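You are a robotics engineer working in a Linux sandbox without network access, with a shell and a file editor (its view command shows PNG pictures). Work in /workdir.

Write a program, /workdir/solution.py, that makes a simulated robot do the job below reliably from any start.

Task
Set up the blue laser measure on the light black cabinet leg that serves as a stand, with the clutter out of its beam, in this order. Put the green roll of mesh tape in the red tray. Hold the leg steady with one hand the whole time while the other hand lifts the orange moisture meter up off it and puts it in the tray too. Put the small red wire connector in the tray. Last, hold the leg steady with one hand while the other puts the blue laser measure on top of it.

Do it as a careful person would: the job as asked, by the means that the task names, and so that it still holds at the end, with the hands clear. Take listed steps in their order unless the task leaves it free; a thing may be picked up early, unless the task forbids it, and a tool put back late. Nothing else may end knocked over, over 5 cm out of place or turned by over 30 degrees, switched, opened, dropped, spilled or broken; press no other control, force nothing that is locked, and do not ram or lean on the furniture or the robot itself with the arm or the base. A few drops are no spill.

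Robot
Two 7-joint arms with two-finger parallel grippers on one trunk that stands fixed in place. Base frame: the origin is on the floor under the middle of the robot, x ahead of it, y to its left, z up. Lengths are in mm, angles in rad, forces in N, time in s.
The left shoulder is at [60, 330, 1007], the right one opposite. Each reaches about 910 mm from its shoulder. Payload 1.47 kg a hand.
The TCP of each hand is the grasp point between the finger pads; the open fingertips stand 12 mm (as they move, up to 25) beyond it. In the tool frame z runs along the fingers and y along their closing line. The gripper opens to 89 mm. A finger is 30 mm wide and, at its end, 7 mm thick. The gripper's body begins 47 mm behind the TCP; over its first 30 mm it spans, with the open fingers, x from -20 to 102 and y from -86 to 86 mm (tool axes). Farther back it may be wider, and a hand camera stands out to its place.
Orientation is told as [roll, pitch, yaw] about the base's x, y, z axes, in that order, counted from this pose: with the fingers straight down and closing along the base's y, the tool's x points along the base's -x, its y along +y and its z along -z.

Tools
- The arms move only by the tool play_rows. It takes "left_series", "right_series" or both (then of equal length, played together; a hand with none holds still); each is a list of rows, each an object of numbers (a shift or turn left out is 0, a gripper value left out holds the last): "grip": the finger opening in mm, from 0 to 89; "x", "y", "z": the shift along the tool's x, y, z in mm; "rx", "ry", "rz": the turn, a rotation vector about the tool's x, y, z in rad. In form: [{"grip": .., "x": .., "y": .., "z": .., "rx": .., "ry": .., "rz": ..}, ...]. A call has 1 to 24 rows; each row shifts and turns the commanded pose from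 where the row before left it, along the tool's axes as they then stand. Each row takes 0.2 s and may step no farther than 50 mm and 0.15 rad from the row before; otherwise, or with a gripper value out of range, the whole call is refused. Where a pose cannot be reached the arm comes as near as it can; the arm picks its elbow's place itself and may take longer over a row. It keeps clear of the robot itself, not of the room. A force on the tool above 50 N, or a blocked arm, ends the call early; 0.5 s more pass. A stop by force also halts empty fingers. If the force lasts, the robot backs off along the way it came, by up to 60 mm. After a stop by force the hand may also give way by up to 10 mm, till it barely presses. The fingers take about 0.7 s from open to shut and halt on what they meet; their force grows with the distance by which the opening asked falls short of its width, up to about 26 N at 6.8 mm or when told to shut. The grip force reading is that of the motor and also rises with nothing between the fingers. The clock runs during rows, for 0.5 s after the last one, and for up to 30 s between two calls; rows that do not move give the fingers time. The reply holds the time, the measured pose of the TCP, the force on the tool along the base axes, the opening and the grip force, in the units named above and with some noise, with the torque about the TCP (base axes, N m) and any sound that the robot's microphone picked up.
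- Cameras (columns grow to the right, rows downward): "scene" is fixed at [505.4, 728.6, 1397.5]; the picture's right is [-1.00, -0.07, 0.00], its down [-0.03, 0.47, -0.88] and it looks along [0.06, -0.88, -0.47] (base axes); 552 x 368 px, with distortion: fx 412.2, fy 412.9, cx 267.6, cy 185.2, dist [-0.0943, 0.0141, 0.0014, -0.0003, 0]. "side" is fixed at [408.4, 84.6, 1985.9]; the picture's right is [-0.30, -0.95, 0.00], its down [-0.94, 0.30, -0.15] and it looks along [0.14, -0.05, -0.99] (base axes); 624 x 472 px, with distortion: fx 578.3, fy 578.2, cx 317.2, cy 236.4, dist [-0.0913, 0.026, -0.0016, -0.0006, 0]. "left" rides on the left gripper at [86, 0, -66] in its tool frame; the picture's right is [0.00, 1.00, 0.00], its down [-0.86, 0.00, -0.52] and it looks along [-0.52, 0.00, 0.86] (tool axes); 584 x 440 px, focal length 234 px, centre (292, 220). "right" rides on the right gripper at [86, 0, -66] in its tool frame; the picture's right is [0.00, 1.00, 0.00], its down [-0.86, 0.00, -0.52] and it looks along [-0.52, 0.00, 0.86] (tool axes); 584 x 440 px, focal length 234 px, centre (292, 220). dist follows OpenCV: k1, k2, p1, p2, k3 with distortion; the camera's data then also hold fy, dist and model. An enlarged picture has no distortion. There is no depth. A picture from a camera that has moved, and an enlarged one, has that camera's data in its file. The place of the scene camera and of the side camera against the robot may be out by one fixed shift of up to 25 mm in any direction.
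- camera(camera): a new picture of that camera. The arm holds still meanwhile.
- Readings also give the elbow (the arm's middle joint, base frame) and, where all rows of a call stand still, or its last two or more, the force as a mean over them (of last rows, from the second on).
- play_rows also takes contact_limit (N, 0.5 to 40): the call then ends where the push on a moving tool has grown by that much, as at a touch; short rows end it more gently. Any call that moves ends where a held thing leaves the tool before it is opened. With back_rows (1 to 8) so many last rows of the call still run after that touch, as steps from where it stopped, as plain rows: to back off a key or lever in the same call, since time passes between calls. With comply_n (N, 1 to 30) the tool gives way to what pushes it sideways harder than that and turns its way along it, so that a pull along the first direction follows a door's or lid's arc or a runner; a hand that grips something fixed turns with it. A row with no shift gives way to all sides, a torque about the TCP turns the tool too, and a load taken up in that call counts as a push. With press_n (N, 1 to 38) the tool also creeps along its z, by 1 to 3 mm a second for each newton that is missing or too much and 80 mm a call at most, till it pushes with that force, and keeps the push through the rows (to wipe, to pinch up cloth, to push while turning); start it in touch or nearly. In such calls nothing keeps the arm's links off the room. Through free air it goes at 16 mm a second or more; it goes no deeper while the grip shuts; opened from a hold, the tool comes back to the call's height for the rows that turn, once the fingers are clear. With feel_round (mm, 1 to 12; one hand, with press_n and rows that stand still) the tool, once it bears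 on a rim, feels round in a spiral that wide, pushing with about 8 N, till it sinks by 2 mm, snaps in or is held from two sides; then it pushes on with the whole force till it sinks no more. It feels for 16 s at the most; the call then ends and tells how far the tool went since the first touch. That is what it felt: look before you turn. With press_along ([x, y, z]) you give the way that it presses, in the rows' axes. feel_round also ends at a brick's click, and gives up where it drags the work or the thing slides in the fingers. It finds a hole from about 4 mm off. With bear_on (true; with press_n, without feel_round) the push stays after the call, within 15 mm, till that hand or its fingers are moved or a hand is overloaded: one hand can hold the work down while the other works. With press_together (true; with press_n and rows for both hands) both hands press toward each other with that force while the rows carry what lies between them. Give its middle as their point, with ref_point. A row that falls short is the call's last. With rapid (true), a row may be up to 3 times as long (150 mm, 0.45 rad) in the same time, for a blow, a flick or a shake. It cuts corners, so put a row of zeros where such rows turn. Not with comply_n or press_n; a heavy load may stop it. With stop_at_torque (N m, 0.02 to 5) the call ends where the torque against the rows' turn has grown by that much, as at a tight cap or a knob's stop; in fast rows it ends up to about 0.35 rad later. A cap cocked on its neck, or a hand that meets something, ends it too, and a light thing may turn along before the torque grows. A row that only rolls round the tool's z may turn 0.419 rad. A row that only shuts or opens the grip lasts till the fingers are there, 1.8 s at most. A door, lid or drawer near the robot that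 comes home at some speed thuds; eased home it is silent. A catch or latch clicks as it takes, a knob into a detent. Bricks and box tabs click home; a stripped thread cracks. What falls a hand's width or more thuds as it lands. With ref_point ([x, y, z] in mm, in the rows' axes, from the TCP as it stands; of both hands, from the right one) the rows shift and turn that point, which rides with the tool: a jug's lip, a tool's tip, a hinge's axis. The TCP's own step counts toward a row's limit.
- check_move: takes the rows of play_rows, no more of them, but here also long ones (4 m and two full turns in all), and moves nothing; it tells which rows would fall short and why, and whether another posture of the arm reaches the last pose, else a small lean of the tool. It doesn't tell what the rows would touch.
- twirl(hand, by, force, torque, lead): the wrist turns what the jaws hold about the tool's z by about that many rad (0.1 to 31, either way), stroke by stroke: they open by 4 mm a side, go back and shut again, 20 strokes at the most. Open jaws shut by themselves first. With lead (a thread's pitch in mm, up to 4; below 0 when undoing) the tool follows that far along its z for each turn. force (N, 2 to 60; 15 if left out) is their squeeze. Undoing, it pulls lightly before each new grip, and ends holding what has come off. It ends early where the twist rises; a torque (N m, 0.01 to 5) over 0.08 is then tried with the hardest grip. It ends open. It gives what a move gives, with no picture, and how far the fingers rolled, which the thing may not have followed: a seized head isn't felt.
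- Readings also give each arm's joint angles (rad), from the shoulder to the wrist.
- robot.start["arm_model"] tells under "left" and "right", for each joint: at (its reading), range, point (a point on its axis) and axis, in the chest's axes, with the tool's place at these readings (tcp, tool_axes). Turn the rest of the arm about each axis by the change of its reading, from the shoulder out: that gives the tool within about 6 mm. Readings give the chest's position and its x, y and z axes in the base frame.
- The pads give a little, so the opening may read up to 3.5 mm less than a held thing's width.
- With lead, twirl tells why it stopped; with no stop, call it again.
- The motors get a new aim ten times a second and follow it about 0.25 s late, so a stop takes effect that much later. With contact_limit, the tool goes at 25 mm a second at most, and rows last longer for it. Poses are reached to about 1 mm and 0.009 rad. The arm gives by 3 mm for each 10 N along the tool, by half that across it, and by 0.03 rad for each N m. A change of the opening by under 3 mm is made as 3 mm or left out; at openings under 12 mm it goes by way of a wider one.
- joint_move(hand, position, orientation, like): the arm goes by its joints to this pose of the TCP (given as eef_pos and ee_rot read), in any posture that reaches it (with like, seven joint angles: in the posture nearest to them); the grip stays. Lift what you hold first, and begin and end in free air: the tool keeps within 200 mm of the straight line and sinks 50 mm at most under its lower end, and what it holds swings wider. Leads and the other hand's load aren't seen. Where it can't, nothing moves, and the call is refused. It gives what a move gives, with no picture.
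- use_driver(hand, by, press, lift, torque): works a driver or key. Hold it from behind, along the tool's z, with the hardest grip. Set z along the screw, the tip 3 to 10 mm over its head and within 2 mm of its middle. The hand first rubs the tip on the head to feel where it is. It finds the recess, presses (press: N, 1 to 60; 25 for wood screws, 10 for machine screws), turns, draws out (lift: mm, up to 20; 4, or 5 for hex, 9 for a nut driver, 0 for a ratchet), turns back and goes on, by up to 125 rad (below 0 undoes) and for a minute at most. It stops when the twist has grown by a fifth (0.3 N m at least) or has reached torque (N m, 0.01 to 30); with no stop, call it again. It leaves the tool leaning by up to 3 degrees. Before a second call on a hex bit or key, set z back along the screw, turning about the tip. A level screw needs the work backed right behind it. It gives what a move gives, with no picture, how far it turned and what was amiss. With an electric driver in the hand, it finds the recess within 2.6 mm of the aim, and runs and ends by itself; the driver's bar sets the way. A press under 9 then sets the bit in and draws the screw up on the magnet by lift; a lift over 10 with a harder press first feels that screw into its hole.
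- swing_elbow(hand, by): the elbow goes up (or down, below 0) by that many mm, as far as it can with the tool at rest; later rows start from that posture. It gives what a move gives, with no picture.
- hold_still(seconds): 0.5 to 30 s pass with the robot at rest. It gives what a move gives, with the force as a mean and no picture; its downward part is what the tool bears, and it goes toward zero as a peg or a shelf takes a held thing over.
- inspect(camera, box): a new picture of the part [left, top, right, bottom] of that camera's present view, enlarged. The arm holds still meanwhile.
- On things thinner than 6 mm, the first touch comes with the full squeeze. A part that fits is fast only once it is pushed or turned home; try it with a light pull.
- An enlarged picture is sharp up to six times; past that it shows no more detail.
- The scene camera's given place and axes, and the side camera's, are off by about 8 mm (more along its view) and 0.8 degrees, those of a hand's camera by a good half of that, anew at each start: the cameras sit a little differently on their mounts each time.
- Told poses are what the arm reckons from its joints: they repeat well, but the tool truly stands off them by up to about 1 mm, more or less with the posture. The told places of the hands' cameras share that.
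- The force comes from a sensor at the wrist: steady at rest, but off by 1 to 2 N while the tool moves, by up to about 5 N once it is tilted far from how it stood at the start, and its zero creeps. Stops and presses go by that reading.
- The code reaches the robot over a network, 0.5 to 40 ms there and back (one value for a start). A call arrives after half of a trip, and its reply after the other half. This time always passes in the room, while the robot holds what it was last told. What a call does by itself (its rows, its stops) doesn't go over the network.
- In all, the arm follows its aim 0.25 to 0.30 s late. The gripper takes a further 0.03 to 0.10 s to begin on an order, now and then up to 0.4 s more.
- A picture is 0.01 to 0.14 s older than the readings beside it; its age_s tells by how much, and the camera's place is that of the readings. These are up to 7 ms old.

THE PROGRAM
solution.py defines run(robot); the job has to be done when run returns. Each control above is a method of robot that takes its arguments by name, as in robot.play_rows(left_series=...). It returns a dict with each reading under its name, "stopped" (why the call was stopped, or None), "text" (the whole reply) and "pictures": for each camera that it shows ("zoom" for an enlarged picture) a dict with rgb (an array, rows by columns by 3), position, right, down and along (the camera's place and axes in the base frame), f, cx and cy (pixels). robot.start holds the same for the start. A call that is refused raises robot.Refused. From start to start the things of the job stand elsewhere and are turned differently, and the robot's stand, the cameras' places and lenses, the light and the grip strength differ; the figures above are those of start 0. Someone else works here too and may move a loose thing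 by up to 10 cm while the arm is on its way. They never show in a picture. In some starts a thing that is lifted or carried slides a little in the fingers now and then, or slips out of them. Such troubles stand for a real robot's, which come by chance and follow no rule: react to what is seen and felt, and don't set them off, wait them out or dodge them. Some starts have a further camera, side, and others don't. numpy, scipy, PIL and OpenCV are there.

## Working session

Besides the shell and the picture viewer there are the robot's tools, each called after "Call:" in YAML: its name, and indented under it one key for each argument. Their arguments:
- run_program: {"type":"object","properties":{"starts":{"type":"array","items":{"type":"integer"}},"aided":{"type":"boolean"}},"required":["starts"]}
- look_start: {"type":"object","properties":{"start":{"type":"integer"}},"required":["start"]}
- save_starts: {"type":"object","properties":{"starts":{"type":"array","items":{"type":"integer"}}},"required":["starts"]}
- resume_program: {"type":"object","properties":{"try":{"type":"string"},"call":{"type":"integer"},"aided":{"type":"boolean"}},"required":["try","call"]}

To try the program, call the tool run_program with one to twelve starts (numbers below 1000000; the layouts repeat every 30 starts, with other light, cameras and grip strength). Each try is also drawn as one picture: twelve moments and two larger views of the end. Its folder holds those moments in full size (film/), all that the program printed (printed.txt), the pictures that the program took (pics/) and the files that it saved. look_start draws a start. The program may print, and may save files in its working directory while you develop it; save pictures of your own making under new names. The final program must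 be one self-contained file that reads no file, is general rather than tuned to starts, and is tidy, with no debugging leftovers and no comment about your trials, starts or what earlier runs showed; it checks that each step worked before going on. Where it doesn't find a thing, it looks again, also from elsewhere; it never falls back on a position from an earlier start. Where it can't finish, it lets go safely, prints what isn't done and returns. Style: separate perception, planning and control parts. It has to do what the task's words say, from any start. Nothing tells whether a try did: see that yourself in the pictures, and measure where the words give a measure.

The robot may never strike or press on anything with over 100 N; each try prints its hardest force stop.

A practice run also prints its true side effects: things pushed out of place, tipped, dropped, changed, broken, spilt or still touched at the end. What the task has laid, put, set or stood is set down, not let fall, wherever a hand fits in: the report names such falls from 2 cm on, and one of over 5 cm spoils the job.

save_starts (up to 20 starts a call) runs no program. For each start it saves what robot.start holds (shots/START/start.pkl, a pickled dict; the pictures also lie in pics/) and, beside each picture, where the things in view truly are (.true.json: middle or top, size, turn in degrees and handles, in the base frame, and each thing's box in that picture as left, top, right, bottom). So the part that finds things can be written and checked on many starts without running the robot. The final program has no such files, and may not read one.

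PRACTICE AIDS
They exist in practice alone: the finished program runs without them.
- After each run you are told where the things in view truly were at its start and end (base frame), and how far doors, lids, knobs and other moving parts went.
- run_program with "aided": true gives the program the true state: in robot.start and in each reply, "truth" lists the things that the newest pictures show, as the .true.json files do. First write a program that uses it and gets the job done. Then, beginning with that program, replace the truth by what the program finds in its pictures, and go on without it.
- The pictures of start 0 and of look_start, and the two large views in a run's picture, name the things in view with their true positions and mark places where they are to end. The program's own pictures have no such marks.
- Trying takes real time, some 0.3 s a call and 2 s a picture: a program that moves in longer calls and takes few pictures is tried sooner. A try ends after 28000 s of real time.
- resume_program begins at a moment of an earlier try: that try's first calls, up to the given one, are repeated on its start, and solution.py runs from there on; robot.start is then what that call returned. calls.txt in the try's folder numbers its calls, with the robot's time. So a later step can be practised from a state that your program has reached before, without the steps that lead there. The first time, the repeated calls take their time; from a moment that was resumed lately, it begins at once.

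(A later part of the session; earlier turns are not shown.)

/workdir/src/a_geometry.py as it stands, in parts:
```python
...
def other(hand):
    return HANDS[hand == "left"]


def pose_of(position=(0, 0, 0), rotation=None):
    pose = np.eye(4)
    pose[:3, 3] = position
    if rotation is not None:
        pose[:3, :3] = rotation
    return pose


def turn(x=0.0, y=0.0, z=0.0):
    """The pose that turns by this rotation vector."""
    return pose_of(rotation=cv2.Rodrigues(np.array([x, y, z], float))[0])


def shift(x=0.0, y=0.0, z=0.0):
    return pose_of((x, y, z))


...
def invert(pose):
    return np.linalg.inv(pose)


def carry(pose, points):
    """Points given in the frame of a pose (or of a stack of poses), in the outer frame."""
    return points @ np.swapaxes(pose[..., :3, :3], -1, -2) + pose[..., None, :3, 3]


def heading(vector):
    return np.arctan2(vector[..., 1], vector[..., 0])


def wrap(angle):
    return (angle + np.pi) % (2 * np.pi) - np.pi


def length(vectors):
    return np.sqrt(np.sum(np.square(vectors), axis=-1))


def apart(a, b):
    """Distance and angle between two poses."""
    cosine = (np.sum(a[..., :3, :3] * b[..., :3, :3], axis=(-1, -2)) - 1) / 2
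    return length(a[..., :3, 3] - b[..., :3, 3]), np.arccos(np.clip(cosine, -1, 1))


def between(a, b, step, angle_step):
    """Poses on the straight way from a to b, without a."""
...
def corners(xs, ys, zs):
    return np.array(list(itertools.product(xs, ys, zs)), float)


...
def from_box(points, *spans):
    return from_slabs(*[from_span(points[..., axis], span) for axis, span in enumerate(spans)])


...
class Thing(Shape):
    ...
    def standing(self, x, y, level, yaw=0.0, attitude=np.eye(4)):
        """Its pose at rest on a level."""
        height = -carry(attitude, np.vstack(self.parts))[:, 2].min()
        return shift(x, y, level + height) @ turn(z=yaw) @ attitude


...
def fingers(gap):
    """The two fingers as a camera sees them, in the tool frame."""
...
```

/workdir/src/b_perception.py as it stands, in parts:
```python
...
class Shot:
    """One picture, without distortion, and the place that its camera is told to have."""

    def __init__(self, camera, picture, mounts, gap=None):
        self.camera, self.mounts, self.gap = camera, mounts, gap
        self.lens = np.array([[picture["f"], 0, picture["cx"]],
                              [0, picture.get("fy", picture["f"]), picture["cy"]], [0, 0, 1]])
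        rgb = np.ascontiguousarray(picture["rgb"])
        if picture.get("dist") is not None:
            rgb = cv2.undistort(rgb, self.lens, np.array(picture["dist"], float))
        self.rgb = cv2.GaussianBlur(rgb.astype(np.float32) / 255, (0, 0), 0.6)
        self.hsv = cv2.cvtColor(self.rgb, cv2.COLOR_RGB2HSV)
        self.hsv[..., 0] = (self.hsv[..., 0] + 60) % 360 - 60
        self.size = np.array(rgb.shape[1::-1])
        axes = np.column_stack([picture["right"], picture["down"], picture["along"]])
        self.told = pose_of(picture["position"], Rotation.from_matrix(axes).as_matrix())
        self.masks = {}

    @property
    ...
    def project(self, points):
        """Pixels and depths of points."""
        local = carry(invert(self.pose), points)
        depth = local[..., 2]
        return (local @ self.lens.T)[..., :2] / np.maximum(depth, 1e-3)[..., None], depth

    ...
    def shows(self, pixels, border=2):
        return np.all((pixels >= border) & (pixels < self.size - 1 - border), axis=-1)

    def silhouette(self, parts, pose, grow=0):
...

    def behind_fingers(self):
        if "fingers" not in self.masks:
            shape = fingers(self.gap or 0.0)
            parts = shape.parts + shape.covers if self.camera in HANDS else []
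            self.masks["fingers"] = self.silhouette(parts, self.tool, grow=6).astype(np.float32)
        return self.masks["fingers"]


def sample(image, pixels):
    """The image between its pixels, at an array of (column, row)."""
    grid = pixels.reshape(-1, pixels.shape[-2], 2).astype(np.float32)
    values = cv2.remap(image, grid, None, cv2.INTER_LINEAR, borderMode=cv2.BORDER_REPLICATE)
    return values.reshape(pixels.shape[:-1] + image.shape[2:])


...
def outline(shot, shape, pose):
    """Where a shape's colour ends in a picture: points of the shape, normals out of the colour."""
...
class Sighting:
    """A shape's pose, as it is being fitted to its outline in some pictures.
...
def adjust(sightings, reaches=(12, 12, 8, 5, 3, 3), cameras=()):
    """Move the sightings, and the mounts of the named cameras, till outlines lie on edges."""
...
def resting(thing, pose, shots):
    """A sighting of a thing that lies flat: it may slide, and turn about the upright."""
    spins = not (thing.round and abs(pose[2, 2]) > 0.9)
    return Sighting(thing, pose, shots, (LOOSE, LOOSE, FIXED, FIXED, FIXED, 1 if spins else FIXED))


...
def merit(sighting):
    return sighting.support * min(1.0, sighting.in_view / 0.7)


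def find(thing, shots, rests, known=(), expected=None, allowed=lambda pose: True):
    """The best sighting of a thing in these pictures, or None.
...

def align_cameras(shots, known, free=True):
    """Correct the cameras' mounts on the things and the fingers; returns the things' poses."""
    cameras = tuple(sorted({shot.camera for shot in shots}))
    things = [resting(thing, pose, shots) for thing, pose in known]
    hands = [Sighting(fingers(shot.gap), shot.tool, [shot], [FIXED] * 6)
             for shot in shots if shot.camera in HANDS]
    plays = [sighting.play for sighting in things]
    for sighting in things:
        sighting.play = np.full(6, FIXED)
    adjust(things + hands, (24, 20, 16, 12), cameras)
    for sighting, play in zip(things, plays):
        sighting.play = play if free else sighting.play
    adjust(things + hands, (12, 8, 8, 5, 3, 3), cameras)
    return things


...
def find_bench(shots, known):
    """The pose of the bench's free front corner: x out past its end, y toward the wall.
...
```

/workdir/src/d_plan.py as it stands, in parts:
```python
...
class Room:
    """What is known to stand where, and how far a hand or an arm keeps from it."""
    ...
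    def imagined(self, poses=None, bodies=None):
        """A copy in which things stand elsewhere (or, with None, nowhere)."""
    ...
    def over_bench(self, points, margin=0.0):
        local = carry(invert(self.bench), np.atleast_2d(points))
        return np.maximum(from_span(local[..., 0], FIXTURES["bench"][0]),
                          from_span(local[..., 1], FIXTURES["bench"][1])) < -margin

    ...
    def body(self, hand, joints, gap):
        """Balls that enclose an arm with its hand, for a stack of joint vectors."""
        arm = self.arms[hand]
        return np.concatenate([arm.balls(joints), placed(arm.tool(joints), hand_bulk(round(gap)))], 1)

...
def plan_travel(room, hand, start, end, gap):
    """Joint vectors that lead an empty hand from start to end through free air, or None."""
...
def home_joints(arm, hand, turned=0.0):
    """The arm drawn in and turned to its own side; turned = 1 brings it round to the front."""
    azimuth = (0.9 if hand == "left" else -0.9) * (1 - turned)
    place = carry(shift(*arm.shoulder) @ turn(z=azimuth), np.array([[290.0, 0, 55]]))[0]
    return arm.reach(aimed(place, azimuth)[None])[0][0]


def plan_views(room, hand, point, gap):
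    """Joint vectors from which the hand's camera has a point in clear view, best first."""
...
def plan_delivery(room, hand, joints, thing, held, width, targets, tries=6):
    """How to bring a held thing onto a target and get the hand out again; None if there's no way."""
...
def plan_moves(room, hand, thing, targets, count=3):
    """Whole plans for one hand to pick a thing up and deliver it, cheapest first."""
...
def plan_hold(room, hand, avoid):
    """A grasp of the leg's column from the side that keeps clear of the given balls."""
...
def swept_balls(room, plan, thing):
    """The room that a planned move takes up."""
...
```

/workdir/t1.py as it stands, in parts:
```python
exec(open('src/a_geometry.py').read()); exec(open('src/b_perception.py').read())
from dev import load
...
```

```bash
cd /workdir; python - <<'EOF'
s=open('src/b_perception.py').read()
s=s.replace('''    """One picture, without distortion, and the place that its camera is told to have."""

    def __init__(self, camera, picture, mounts, gap=None):
        self.camera, self.mounts, self.gap = camera, mounts, gap
''','''    """One picture, without distortion, and the place that its camera is told to have.

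    mounts holds a correction for each camera. gap is the opening of the camera's own hand,
    bodies are balls round the arms in its view and things the known poses of the things.
    """

    def __init__(self, camera, picture, mounts, gap=None, bodies=(), things=()):
        self.camera, self.mounts, self.gap = camera, mounts, gap
        self.bodies, self.things = np.reshape(bodies, (-1, 4)), dict(things)
''')
a=s.index('    def behind_fingers'); b=s.index('def sample(')
s=s[:a]+'''    def behind_robot(self):
        """The pixels that the robot's own fingers or arms take up."""
        if "robot" not in self.masks:
            image = np.zeros(self.size[::-1], np.uint8)
            if self.camera in HANDS:
                shape = fingers(self.gap)
                image = self.silhouette(shape.parts + shape.covers, self.tool, grow=6)
            pixels, depths = self.project(self.bodies[:, :3])
            for pixel, depth, radius in zip(pixels, depths, self.bodies[:, 3]):
                if depth > radius:
                    size = self.lens[0, 0] * radius / depth
                    cv2.circle(image, tuple(int(value) for value in pixel), int(size), 1, -1)
            self.masks["robot"] = image.astype(np.float32)
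        return self.masks["robot"]

    def behind_things(self, points, itself):
        """Which points are hidden by the other things."""
        rays = self.pose[:3, 3] - points
        spans = length(rays)[:, None]
        walk = points[:, None] + (rays / spans)[:, None] * np.minimum(
            np.arange(6, 240, 7), spans)[..., None]
        hidden = np.zeros(len(points), bool)
        for thing, pose in self.things.items():
            near = length(walk - pose[:3, 3]) < thing.radius
            if thing is not itself and near.any():
                near[near] = thing.distance(carry(invert(pose), walk[near])) < 0
                hidden |= near.any(axis=1)
        return hidden


'''+s[b:]
s=s.replace('behind_fingers','behind_robot')
s=s.replace('''            seen &= sample(shot.behind_robot(), pixels) < 0.5
''','''            seen &= sample(shot.behind_robot(), pixels) < 0.5
            seen[seen] = ~shot.behind_things(points[seen], self.shape)
''')
s=s.replace('''def align_cameras(''','''def find_in_hand(thing, shot, held):
    """Where a held thing lies in the tool frame, starting from where it was; None if not seen."""
    tool = shot.tool
    play = (20, 4, 20, 0.2, 0.3, 0.1) if thing is TAPE else (20, 1.0, 20, 0.03, 0.3, 0.03)
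    slides = [np.eye(4)] + [shift(x, 0, z) @ turn(y=pitch) for x, z, pitch in itertools.product(
        (0, -14, 14), (0, 12), (0, -0.3, 0.3))][1:]
    found = []
    for slide in slides:
        found.append(Sighting(thing, tool @ slide @ held, [shot], play, tool[:3, :3]))
        adjust(found[-1:], (24, 16, 12, 8, 5, 3, 3))
        if found[-1].support > 0.62:
            break
    best = max(found, key=lambda sighting: sighting.support)
    note('in hand', thing.name, best.support, best.in_view, len(found), (invert(held) @ invert(tool) @ best.pose)[:3, 3], np.degrees(apart(held, invert(tool) @ best.pose)[1]))  #DEV
    return invert(tool) @ best.pose if best.support > 0.4 and best.in_view > 0.15 else None


def align_cameras(''')
open('src/b_perception.py','w').write(s)
EOF
cat > src/e_control.py <<'EOF'


# ======================================================================================
# Control
# ======================================================================================

FINGERS_DOWN = np.diag([-1.0, 1.0, -1.0])


class Driver:
    """The robot's controls in terms of poses, and its latest readings."""

    def __init__(self, robot):
        self.robot = robot
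        self.readings = dict(robot.start)

    def tool(self, hand):
        spin = Rotation.from_euler("xyz", self.readings[hand + "_ee_rot"]).as_matrix()
        return pose_of(self.readings[hand + "_eef_pos"], spin @ FINGERS_DOWN)

    def joints(self, hand):
        return np.array(self.readings[hand + "_joint angles"], float)

    def gap(self, hand):
        return float(np.clip(self.readings[hand + "_finger_gap"], 0, OPEN))

    def picture(self, camera):
        return self.robot.camera(camera=camera)["pictures"][camera]

    def command(self, control, **arguments):
        """Run a control; gives the reason why it stopped early, or None."""
        reply = getattr(self.robot, control)(**arguments)
        self.readings.update(reply)
        trace_call(self, control, arguments, reply)  #DEV
        return reply["stopped"]

    def glide(self, hand, goal, step=35.0, **options):
        """Move the tool straight to a pose, starting and ending gently."""
        start = self.tool(hand)
        distance, angle = apart(start, goal)
        count = int(np.ceil(max(distance / step, angle / min(0.13, step / 200), 1)))
        shares = np.r_[0.3, 0.7, np.ones(count - 1), 0.7, 0.3] if step > 8 else np.ones(count)
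        shares /= shares.sum()
        spin = Rotation.from_matrix(start[:3, :3].T @ goal[:3, :3]).as_rotvec()
        rows = []
        for share, done in zip(shares, np.cumsum(shares) - shares):
            axes = (start @ turn(*(done * spin)))[:3, :3]
            row = share * np.r_[(goal - start)[:3, 3] @ axes, spin]
            rows.append(dict(zip(("x", "y", "z", "rx", "ry", "rz"), row.tolist())))
        for first in range(0, len(rows), 24):
            stopped = self.command("play_rows", **{hand + "_series": rows[first:first + 24]}, **options)
            if stopped:
                return stopped
        return None

    def swing(self, hand, joints, tool):
        """Move an arm by its joints to a tool pose."""
        angles = Rotation.from_matrix(tool[:3, :3] @ FINGERS_DOWN).as_euler("xyz")
        return self.command("joint_move", hand=hand, position=tool[:3, 3].tolist(),
                            orientation=angles.tolist(), like=joints.tolist())

    def grip(self, hand, *gaps):
        """Take the fingers through these openings."""
        rows = [{"grip": float(np.clip(gap, 0, OPEN))} for gap in gaps]
        return self.command("play_rows", **{hand + "_series": rows})

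    def squeeze(self, hand, width):
        """Close on something of about this width, slowly where the pads meet it."""
        self.grip(hand, *np.arange(min(self.gap(hand) - 3, width + 9), width - 7, -3), 0)
        return self.gap(hand)
EOF
cat > src/f_task.py <<'EOF'


# ======================================================================================
# The task
# ======================================================================================

class Setback(Exception):
    """Things are not as planned; the step starts again from a fresh look."""


class Unfinished(Exception):
    """A step can't be done."""


UPRIGHT = np.eye(4)
ON_ITS_SIDE = {CONNECTOR: [turn(y=np.pi / 2)], METER: [turn(x=np.pi / 2), turn(x=np.pi)],
               LASER: [turn(x=np.pi / 2), turn(x=np.pi)]}


class Job:
    def __init__(self, robot):
        self.driver = Driver(robot)
        start = robot.start
        chest = pose_of(start["chest position"], np.array(start["chest axes"]).T)
        self.room = Room({hand: Arm(start["arm_model"][hand], chest) for hand in HANDS})
        self.mounts = {camera: np.zeros(6) for camera in start["pictures"]}
        self.fixed_cameras = [camera for camera in start["pictures"] if camera not in HANDS]
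        self.hold = None
        self.load = None
        self.stowed = []
        self.update_bodies()

    # ---- Looking ---------------------------------------------------------------------

    def update_bodies(self):
        for hand in HANDS:
            joints = self.driver.joints(hand)[None]
            self.room.bodies[hand] = self.room.body(hand, joints, self.driver.gap(hand))[0]

    def shoot(self, camera, picture=None):
        self.update_bodies()
        things = dict(self.room.poses)
        if self.load:
            things[self.load.thing] = self.driver.tool(self.load.hand) @ self.load.held
        bodies = np.vstack([self.room.bodies[hand] for hand in HANDS if hand != camera])
        gap = self.driver.gap(camera) if camera in HANDS else None
        shot = Shot(camera, picture or self.driver.picture(camera), self.mounts, gap, bodies, things)
        keep_shot(self, shot)  #DEV
        return shot

    def rests(self, thing):
        """The levels and attitudes in which a thing may be found."""
        rests = [(BENCH_TOP, UPRIGHT)]
        if thing in (METER, LASER):
            rests.append((LEG_TOP, UPRIGHT))
        return rests + [(BENCH_TOP, attitude) for attitude in ON_ITS_SIDE.get(thing, ())]

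    def sight(self, thing, shots):
        """Look for a thing in these pictures and note where it is; tells whether it was seen."""
        room = self.room
        known = [(neighbour, pose) for neighbour, pose in room.poses.items()
                 if thing is CONNECTOR and neighbour in (TRAY, LASER, METER)]
        found = find(thing, shots, self.rests(thing), known, room.poses.get(thing),
                     lambda pose: room.bench is None or room.over_bench(pose[:3, 3], -15)[0])
        note_sight(self, thing, shots, found)  #DEV
        if found is None:
            return False
        pose = found.pose
        if TRAY in room.poses and thing is not TRAY and self.in_tray(thing, pose):
            found = resting(thing, thing.standing(*pose[:2, 3], TRAY_FLOOR, 0, pose_of(rotation=pose[:3, :3])), shots)
            adjust([found], (5, 3, 3))
        room.poses[thing] = found.pose
        return True

    def in_tray(self, thing, pose):
        local = carry(invert(self.room.poses[TRAY]) @ pose, thing.skin)
        return from_box(local, *TRAY_INSIDE).max() < 6 and local[:, 2].min() < -18

    def on_leg(self, pose, within):
        return (length((pose - self.room.poses[LEG])[:2, 3]) < within and pose[2, 3] > LEG_TOP)

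    def view(self, hand, point, unlike=()):
        """Bring a hand's camera to a view of a point, from another side than those given."""
        self.update_bodies()
        for view in plan_views(self.room, hand, point, OPEN):
            if all(abs(wrap(view.azimuth - azimuth)) > 0.9 for azimuth in unlike):
                if self.travel(hand, view.joints):
                    return view.azimuth
        return None

    def survey(self):
        """Find the bench and the things, and correct the cameras' mounts."""
        room = self.room
        shots = [self.shoot(camera, picture) for camera, picture in self.driver.readings["pictures"].items()]
        for thing in (TRAY, METER, TAPE, LASER):
            rests = [(LEG_TOP if thing is METER else BENCH_TOP, UPRIGHT)]
            found = [find(thing, [shot], rests) for shot in shots]
            found = [(merit(one) + 0.3 * (one.shots[0].camera != "scene"), one.pose) for one in found if one]
            if found:
                room.poses[thing] = max(found, key=lambda pair: pair[0])[1]
        self.align(shots)
        if METER in room.poses:
            room.poses[LEG] = LEG.standing(*room.poses[METER][:2, 3], BENCH_TOP)
        middle = np.mean([room.poses[thing][:3, 3] for thing in (TRAY, LEG) if thing in room.poses], axis=0)
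        for hand in HANDS:
            self.park(hand)
        shots = [self.shoot(camera) for camera in self.fixed_cameras]
        for hand in HANDS:
            azimuths = []
            for _ in range(2):
                azimuth = self.view(hand, middle, azimuths)
                if azimuth is not None:
                    azimuths.append(azimuth)
                    shots.append(self.shoot(hand))
            self.park(hand)
        self.align(shots)
        note('mounts', {c: m * [1, 1, 1, 57.3, 57.3, 57.3] for c, m in self.mounts.items()})  #DEV
        close = [shot for shot in shots if shot.camera in HANDS]
        for thing in (TRAY, METER, LEG, TAPE, LASER, CONNECTOR):
            self.sight(thing, close) or self.sight(thing, shots)

    def align(self, shots):
        room = self.room
        known = [(thing, pose) for thing, pose in room.poses.items() if thing is not LEG]
        for sighting in align_cameras(shots, known):
            room.poses[sighting.shape] = sighting.pose
        bench = find_bench(shots, list(room.poses.items()))
        room.bench = room.bench if bench is None else bench
        note('bench', room.bench[:2, 3], np.degrees(heading(room.bench[:, 0])))  #DEV

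    def search(self, thing):
        """Find a thing: with the fixed cameras, then with a hand's, from one place after another."""
        self.sight(thing, [self.shoot(camera) for camera in self.fixed_cameras])
        spots = carry(self.room.bench, corners((-380, -620, -150), (170, 400), (0,)))
        for spot in ([self.room.poses[thing][:3, 3]] * 2 if thing in self.room.poses else []) + list(spots):
            hands = sorted(self.free_hands(), key=lambda h: length(spot - self.room.arms[h].shoulder))
            for hand in hands:
                self.make_way(hand)
                if self.view(hand, spot) is not None:
                    if self.sight(thing, [self.shoot(hand)]):
                        return
                    break
        self.room.poses.pop(thing, None)
        raise Unfinished(f"the {thing.name} can't be found")

    def confirm(self, thing, hand, tolerance):
        """Check with a hand's camera that a thing still is where the plan has it."""
        before = self.room.poses[thing]
        if not self.sight(thing, [self.shoot(hand)]):
            raise Setback(f"the {thing.name} is not where it was")
        distance, angle = apart(before, self.room.poses[thing])
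        if distance + angle * thing.radius * (not thing.round) > tolerance:
            raise Setback(f"the {thing.name} has moved")

    # ---- Moving ----------------------------------------------------------------------

    def free_hands(self):
        return [hand for hand in HANDS if not (self.hold and self.hold.hand == hand)]

    def travel(self, hand, joints):
        """Move an empty hand through free air; tells whether there was a way."""
        driver, arm = self.driver, self.room.arms[hand]
        if np.abs(driver.joints(hand) - joints).max() < 0.03:
            return True
        self.update_bodies()
        stops = plan_travel(self.room, hand, driver.joints(hand), joints, driver.gap(hand))
        for stop in stops or ():
            stopped = driver.swing(hand, stop, arm.tool(stop[None])[0])
            if stopped:
                raise Setback(f"the {hand} arm was stopped: {stopped}")
        return stops is not None

    def park(self, hand):
        self.travel(hand, home_joints(self.room.arms[hand], hand))
        if self.driver.gap(hand) < OPEN - 3:
            self.driver.grip(hand, OPEN)

    def make_way(self, hand):
        if other(hand) in self.free_hands():
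            self.park(other(hand))

    def follow(self, hand, waypoints, **options):
        for waypoint in waypoints:
            stopped = self.driver.glide(hand, waypoint, **options)
            if stopped:
                raise Setback(f"the {hand} hand was stopped: {stopped}")

    def approach(self, grasp, thing):
        """Bring the open fingers round a thing, following it with the camera on the way."""
        hand, driver, room = grasp.hand, self.driver, self.room
        if abs(driver.gap(hand) - grasp.opening) > 2:
            driver.grip(hand, grasp.opening)
        if not self.travel(hand, grasp.way_in.path[-1]):
            raise Setback(f"there is no way to the {thing.name}")
        planned = room.poses[thing]
        way = grasp.way_in.waypoints[-2::-1] + [grasp.tool]
        if len(way) == 1:
            way.insert(0, between(grasp.way_in.waypoints[0], grasp.tool, 50, 1)[0])
        for waypoint in way:
            self.confirm(thing, hand, 8)
            now = room.poses[thing]
            moved = shift(*(now - planned)[:3, 3]) if thing.round else now @ invert(planned)
            self.follow(hand, [moved @ waypoint], step=8, contact_limit=6)

    def pick(self, plan, thing):
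        grasp, hand = plan.grasp, plan.hand
        self.approach(grasp, thing)
        held = invert(self.driver.tool(hand)) @ self.room.poses[thing]
        gap = self.driver.squeeze(hand, grasp.width)
        note('gripped', thing.name, gap, grasp.width)  #DEV
        if abs(gap - grasp.width) > 9:
            self.driver.grip(hand, grasp.opening)
            raise Setback(f"the fingers missed the {thing.name}")
        self.load = SimpleNamespace(hand=hand, thing=thing, held=held, width=gap)
        del self.room.poses[thing]
        off = shift(*(self.driver.tool(hand) - grasp.tool)[:3, 3])
        self.follow(hand, [off @ waypoint for waypoint in plan.lift.waypoints], step=8)

    def check_load(self):
        """Measure how the thing lies in the hand; gives the picture."""
        load = self.load
        if self.driver.gap(load.hand) < load.width - 7:
            raise Setback(f"the {load.thing.name} slipped out")
        shot = self.shoot(load.hand)
        if load.thing is not CONNECTOR:
            held = find_in_hand(load.thing, shot, load.held)
            load.held = load.held if held is None else held
        return shot

    def deliver(self, targets):
        load, driver = self.load, self.driver
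        hand, thing = load.hand, load.thing
        self.check_load()
        delivery = plan_delivery(self.room, hand, driver.joints(hand), thing, load.held, load.width,
                                 targets(self.room, thing, UPRIGHT))
        if delivery is None:
            raise Unfinished(f"there is no way to set the {thing.name} down")
        self.follow(hand, delivery.carry.waypoints[:-1])
        self.check_load()
        down = shift(z=delivery.short) @ delivery.target @ invert(load.held)
        self.follow(hand, [shift(z=driver.tool(hand)[2, 3] - down[2, 3]) @ down])
        stopped = driver.glide(hand, shift(z=6) @ down, step=5, contact_limit=4)
        stopped = stopped or driver.glide(hand, shift(z=-4 * (not delivery.short)) @ down, step=1.5, contact_limit=2.5)
        note('set down', stopped, (driver.tool(hand) - down)[:3, 3])  #DEV
        self.room.poses[thing] = driver.tool(hand) @ load.held
        self.load = None
        driver.grip(hand, *np.arange(load.width + 3, delivery.opening, 4), delivery.opening)
        self.room.poses[thing] = delivery.target
        off = shift(*(driver.tool(hand) - delivery.tool)[:3, 3])
        self.follow(hand, [off @ waypoint for waypoint in delivery.way_out.waypoints], step=15)
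        self.sight(thing, [self.shoot(hand)])

    def take_hold(self, hold):
        self.approach(hold, LEG)
        gap = self.driver.squeeze(hold.hand, hold.width)
        note('holding', gap)  #DEV
        self.hold = hold

    def release_hold(self):
        hold, self.hold = self.hold, None
        self.driver.grip(hold.hand, *np.arange(hold.width + 3, 60, 4), hold.opening)
        self.follow(hold.hand, hold.way_in.waypoints, step=15)

    # ---- Steps -----------------------------------------------------------------------

    def step(self, thing, targets, steady):
        room = self.room
        for hand in HANDS:
            self.park(hand)
        self.update_bodies()
        options = []
        for hand in HANDS:
            for plan in plan_moves(room, hand, thing, targets(room, thing, UPRIGHT), 2):
                hold = steady and plan_hold(room.imagined(bodies={hand: np.zeros((0, 4))}), other(hand), swept_balls(room, plan, thing))
                if hold or not steady:
                    options.append((plan.cost + (hold.cost if hold else 0), plan, hold))
        if not options:
            raise Unfinished(f"no plan for the {thing.name}")
        _, plan, hold = min(options, key=lambda option: option[0])
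        note_plan(plan, hold)  #DEV
        if hold:
            self.take_hold(hold)
        self.pick(plan, thing)
        self.deliver(targets)
        if hold:
            self.park(plan.hand)
            self.release_hold()


def run(robot):
    start_trace(robot)  #DEV
    job = Job(robot)
    try:
        job.survey()
        job.step(TAPE, tray_targets, False)
        job.step(METER, tray_targets, True)
        job.step(CONNECTOR, tray_targets, False)
        job.step(LASER, leg_targets, True)
        for hand in HANDS:
            job.park(hand)
    except (Setback, Unfinished, robot.Refused) as error:
        print("Not done:", error)
EOF
cat > src/dev_hooks.py <<'EOF'


import pickle, time
np.set_printoptions(precision=1, suppress=True, linewidth=220)
DEV = SimpleNamespace(n=0, shots=0, file=None, truth={}, t0=time.time(), clock=0)
TRUE = {TRAY: 'punch list tray', TAPE: 'mesh tape', METER: 'moisture meter', LASER: 'laser measure', CONNECTOR: 'wire connector', LEG: 'cabinet leg'}
def note(*a):
    if DEV.file:
        print('%5.1f|%4.0f' % (DEV.clock, time.process_time()), *[('%.2f' % x if isinstance(x, (float, np.floating)) else x) for x in a], file=DEV.file, flush=True)
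def start_trace(robot):
    DEV.file = open('trace.txt', 'w')
def trace_call(driver, control, arguments, reply):
    DEV.n += 1; DEV.clock = reply['clock']
    h = arguments.get('hand') or ('left' if 'left_series' in arguments else 'right')
    rows = arguments.get(h + '_series', [])
    extra = [l for l in reply['text'].split('\n') if l.strip() and not l.startswith(('left_', 'right_', 'chest', 'clock'))]
    dq = ' dq %.2f' % np.abs(driver.joints(h) - arguments['like']).max() if 'like' in arguments else ''
    note('  >', h[0], control[:5], len(rows), driver.tool(h)[:3, 3], 'F', np.array(reply[h + '_wrist_force']), 'g', driver.gap(h), dq, reply['stopped'] or '', ' '.join(extra)[:260])
def keep_shot(job, shot):
    DEV.shots += 1; shot.number = DEV.shots
    im = cv2.resize((shot.rgb[:, :, ::-1] * 255).astype('u1'), None, fx=1, fy=1)
    for thing, pose in shot.things.items():
        for p in shot.project(carry(pose, outline(shot, thing, pose)[0]))[0]:
            if shot.shows(p): im[int(round(p[1])), int(round(p[0]))] = (255, 255, 0)
    cv2.imwrite('s%03d.jpg' % DEV.shots, im)
def note_sight(job, thing, shots, found):
    old = job.room.poses.get(thing)
    note('sight', thing.name, [s.camera[0] + str(s.number) for s in shots], *(('none',) if found is None else (found.pose[:3, 3], '%.0f' % np.degrees(heading(found.pose[:, 0])), 'up %.0f' % found.pose[2, 2], 'sup', found.support, 'view', found.in_view, 'moved', '-' if old is None else apart(old, found.pose)[0])))
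def note_plan(p, hold):
    g = p.grasp; d = p.delivery
    note('PLAN %s %.1f(g%.1f t%.0f x%.0f o%d|d%.1f sh%d cl%.0f)' % (p.hand[0], p.cost, g.cost, np.degrees(np.arccos(-g.tool[2, 2])), length(g.held[:3, 3]), g.opening - g.width, d.cost, d.short, d.carry.clearance), hold and 'hold %.1f spare %.0f slope %.0f' % (hold.cost, hold.spare, np.degrees(np.arcsin(-hold.tool[2, 2]))))
EOF
cat > build.py <<'EOF'
import sys,glob
dev='final' not in sys.argv
src=''.join(open(f).read() for f in sorted(glob.glob('/workdir/src/[a-h]_*.py')))
if dev:
    src+=open('/workdir/src/dev_hooks.py').read()
    for a in sys.argv[1:]:
        if a.endswith('.py'): src+='\n\n'+open(a).read()
else: src=''.join(l for l in src.splitlines(True) if '#DEV' not in l)
open('/workdir/'+('lib.py' if 'lib' in sys.argv else 'solution.py'),'w').write(src)
compile(src,'solution','exec')
EOF
python build.py
```

```text
(no output)
```

Call:
run_program:
  starts: [2]
  aided: true

```text
start 2: the program ran to its end; ended at 36 s after 15 calls; force stops 0; side effects: none; picture: runs/007_start2/film.png
truly, at the start (base frame, mm): mesh tape middle [659.0, -287.0, 915.0], turned 67.0 degrees; punch list tray top [450.0, -97.0, 894.0], turned -45.0 degrees; cabinet leg middle [627.0, 80.0, 940.0], turned -135.0 degrees; moisture meter middle [622.0, 75.0, 1004.0], turned -135.0 degrees; wire connector middle [713.0, 37.0, 903.0], turned -157.0 degrees; laser measure middle [695.0, 231.0, 905.0], turned -87.0 degrees; moisture meter power switch middle [663.0, 116.0, 1025.0], turned to -0.0 degrees (shut 0.0, open 50.0); punch list tray middle [450.0, -97.0, 920.0], turned -45.0 degrees
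truly, at the end (base frame, mm): mesh tape middle [659.0, -287.0, 915.0], turned 67.0 degrees; punch list tray top [450.0, -97.0, 894.0], turned -45.0 degrees; cabinet leg middle [627.0, 80.0, 940.0], turned -135.0 degrees; moisture meter middle [622.0, 75.0, 1004.0], turned -135.0 degrees; wire connector middle [713.0, 37.0, 903.0], turned -157.0 degrees; laser measure middle [695.0, 231.0, 905.0], turned -87.0 degrees; moisture meter power switch middle [663.0, 116.0, 1025.0], turned to -0.0 degrees (shut 0.0, open 50.0); punch list tray middle [450.0, -97.0, 920.0], turned -45.0 degrees; laser measure measure key middle [694.0, 248.0, 924.0], slid to -0.0 (shut 0.0, open 4.0); laser measure power switch middle [692.0, 280.0, 927.0], turned to 0.0 degrees (shut 0.0, open 50.0); green cord middle [811.0, -112.0, 894.0]
truly, parts that move: moisture meter power switch turns from 0 (shut) to 50 (open) degrees: -0 at the start, -0 to -0 on the way, -0 at the end; laser measure measure key slides from 0 (shut) to 4 (open) mm: -0 at the start, -0 to -0 on the way, -0 at the end; laser measure power switch turns from 0 (shut) to 50 (open) degrees: 0 at the start, 0 to 0 on the way, 0 at the end
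Not done: there is no way to the mesh tape
```

```bash
cd /workdir && ls && wc -l src/*.py && cat runs/007_start2/trace.txt && ls runs/007_start2
```

```text
bench.pkl
build.py
cal0.pkl
cal1.pkl
cal2.pkl
col.py
dev.py
exp_base.py
fg.py
gr.py
m1.py
m2.py
m3.py
m4.py
m5.py
mont.py
ov.py
p0.py
pics
rect.py
runs
shots
solution.py
src
start0
t1.py
t2.py
t3.py
t4.py
tile.py
tri.py
v
wr.py
  287 src/a_geometry.py
  396 src/b_perception.py
  117 src/c_arm.py
  549 src/d_plan.py
   31 src/dev_hooks.py
   70 src/e_control.py
  302 src/f_task.py
 1752 total
  0.0|   1 bench [258.7 -73.7] -135.00
  4.3|   1   > l joint 0 [ 240.3  557.  1061.9] F [ 0.3 -0.2  0.1] g 88.80  dq 0.01  
  7.7|   1   > r joint 0 [ 240.2 -557.  1061.8] F [-0.1  0.1  0. ] g 88.80  dq 0.01  
 10.2|   1   > l joint 0 [ 476.6   32.2 1074.1] F [-0.5 -0.7  0.1] g 88.80  dq 0.02  
 12.5|   2   > l joint 0 [ 545.9   26.2 1089.6] F [ 0.  -0.4 -0.1] g 88.80  dq 0.07  
 15.4|   2   > l joint 0 [ 240.8  556.5 1062.1] F [0.3 0.1 0. ] g 88.80  dq 0.01  
 18.4|   2   > r joint 0 [ 365.4 -129.1 1158. ] F [ 0.   0.1 -0.1] g 88.80  dq 0.01  
 19.7|   2   > r joint 0 [ 475.   -58.  1073.5] F [-0.2  0.1  0. ] g 88.80  dq 0.02  
 21.9|   2   > r joint 0 [ 506.1    4.8 1090.1] F [-0.3  0.  -0.3] g 88.80  dq 0.04  
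 21.9|   4 bench [254.  -71.8] -135.00
 21.9|   4 mounts {'scene': array([-3.5, 10. , -2.1, -0.3, -0.2, -0. ]), 'right': array([ 1.8,  3.7,  4.4, -0.2, -0. , -0.2]), 'left': array([ 5.4,  1.9, -3. , -0.2,  0.3, -0.1]), 'side': array([ 2.3,  0.7,  7.4, -0.3,  0.1,  0. ])}
 21.9|   4 sight red tray ['l7', 'l8', 'r9', 'r10'] [449.5 -96.8 920. ] 135 up 1 sup 0.97 view 0.86 moved 0.01
 21.9|   6 sight moisture meter ['l7', 'l8', 'r9', 'r10'] [ 626.6   80.1 1004. ] -135 up 1 sup 0.55 view 1.00 moved 0.03
 21.9|   6 sight cabinet leg ['l7', 'l8', 'r9', 'r10'] none
 21.9|   6 sight cabinet leg ['s5', 's6', 'l7', 'l8', 'r9', 'r10'] [626.8  79.7 940. ] -0 up 1 sup 0.72 view 0.72 moved 6.20
 21.9|   6 sight mesh tape ['l7', 'l8', 'r9', 'r10'] [ 658.2 -287.2  915. ] -0 up 1 sup 0.74 view 0.54 moved 0.02
 21.9|   7 sight laser measure ['l7', 'l8', 'r9', 'r10'] [694.6 230.9 905. ] -87 up 1 sup 0.44 view 0.68 moved 0.22
 21.9|   7 sight wire connector ['l7', 'l8', 'r9', 'r10'] [711.8  36.2 903. ] 0 up 1 sup 0.98 view 1.00 moved -
 21.9|  15 PLAN r 2.0(g0.6 t0 x53 o28|d1.5 sh0 cl2) False
 36.2|  15   > r play_ 1 [ 506.4    3.7 1089.6] F [-0.2 -0.1  0. ] g 72.00   right joints allow a turn about the tool's z of: [1.745, -4.363]
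calls.txt
film
film.png
pics
printed.txt
s001.jpg
s002.jpg
s003.jpg
s004.jpg
s005.jpg
s006.jpg
s007.jpg
s008.jpg
s009.jpg
s010.jpg
solution.py
trace.txt
```

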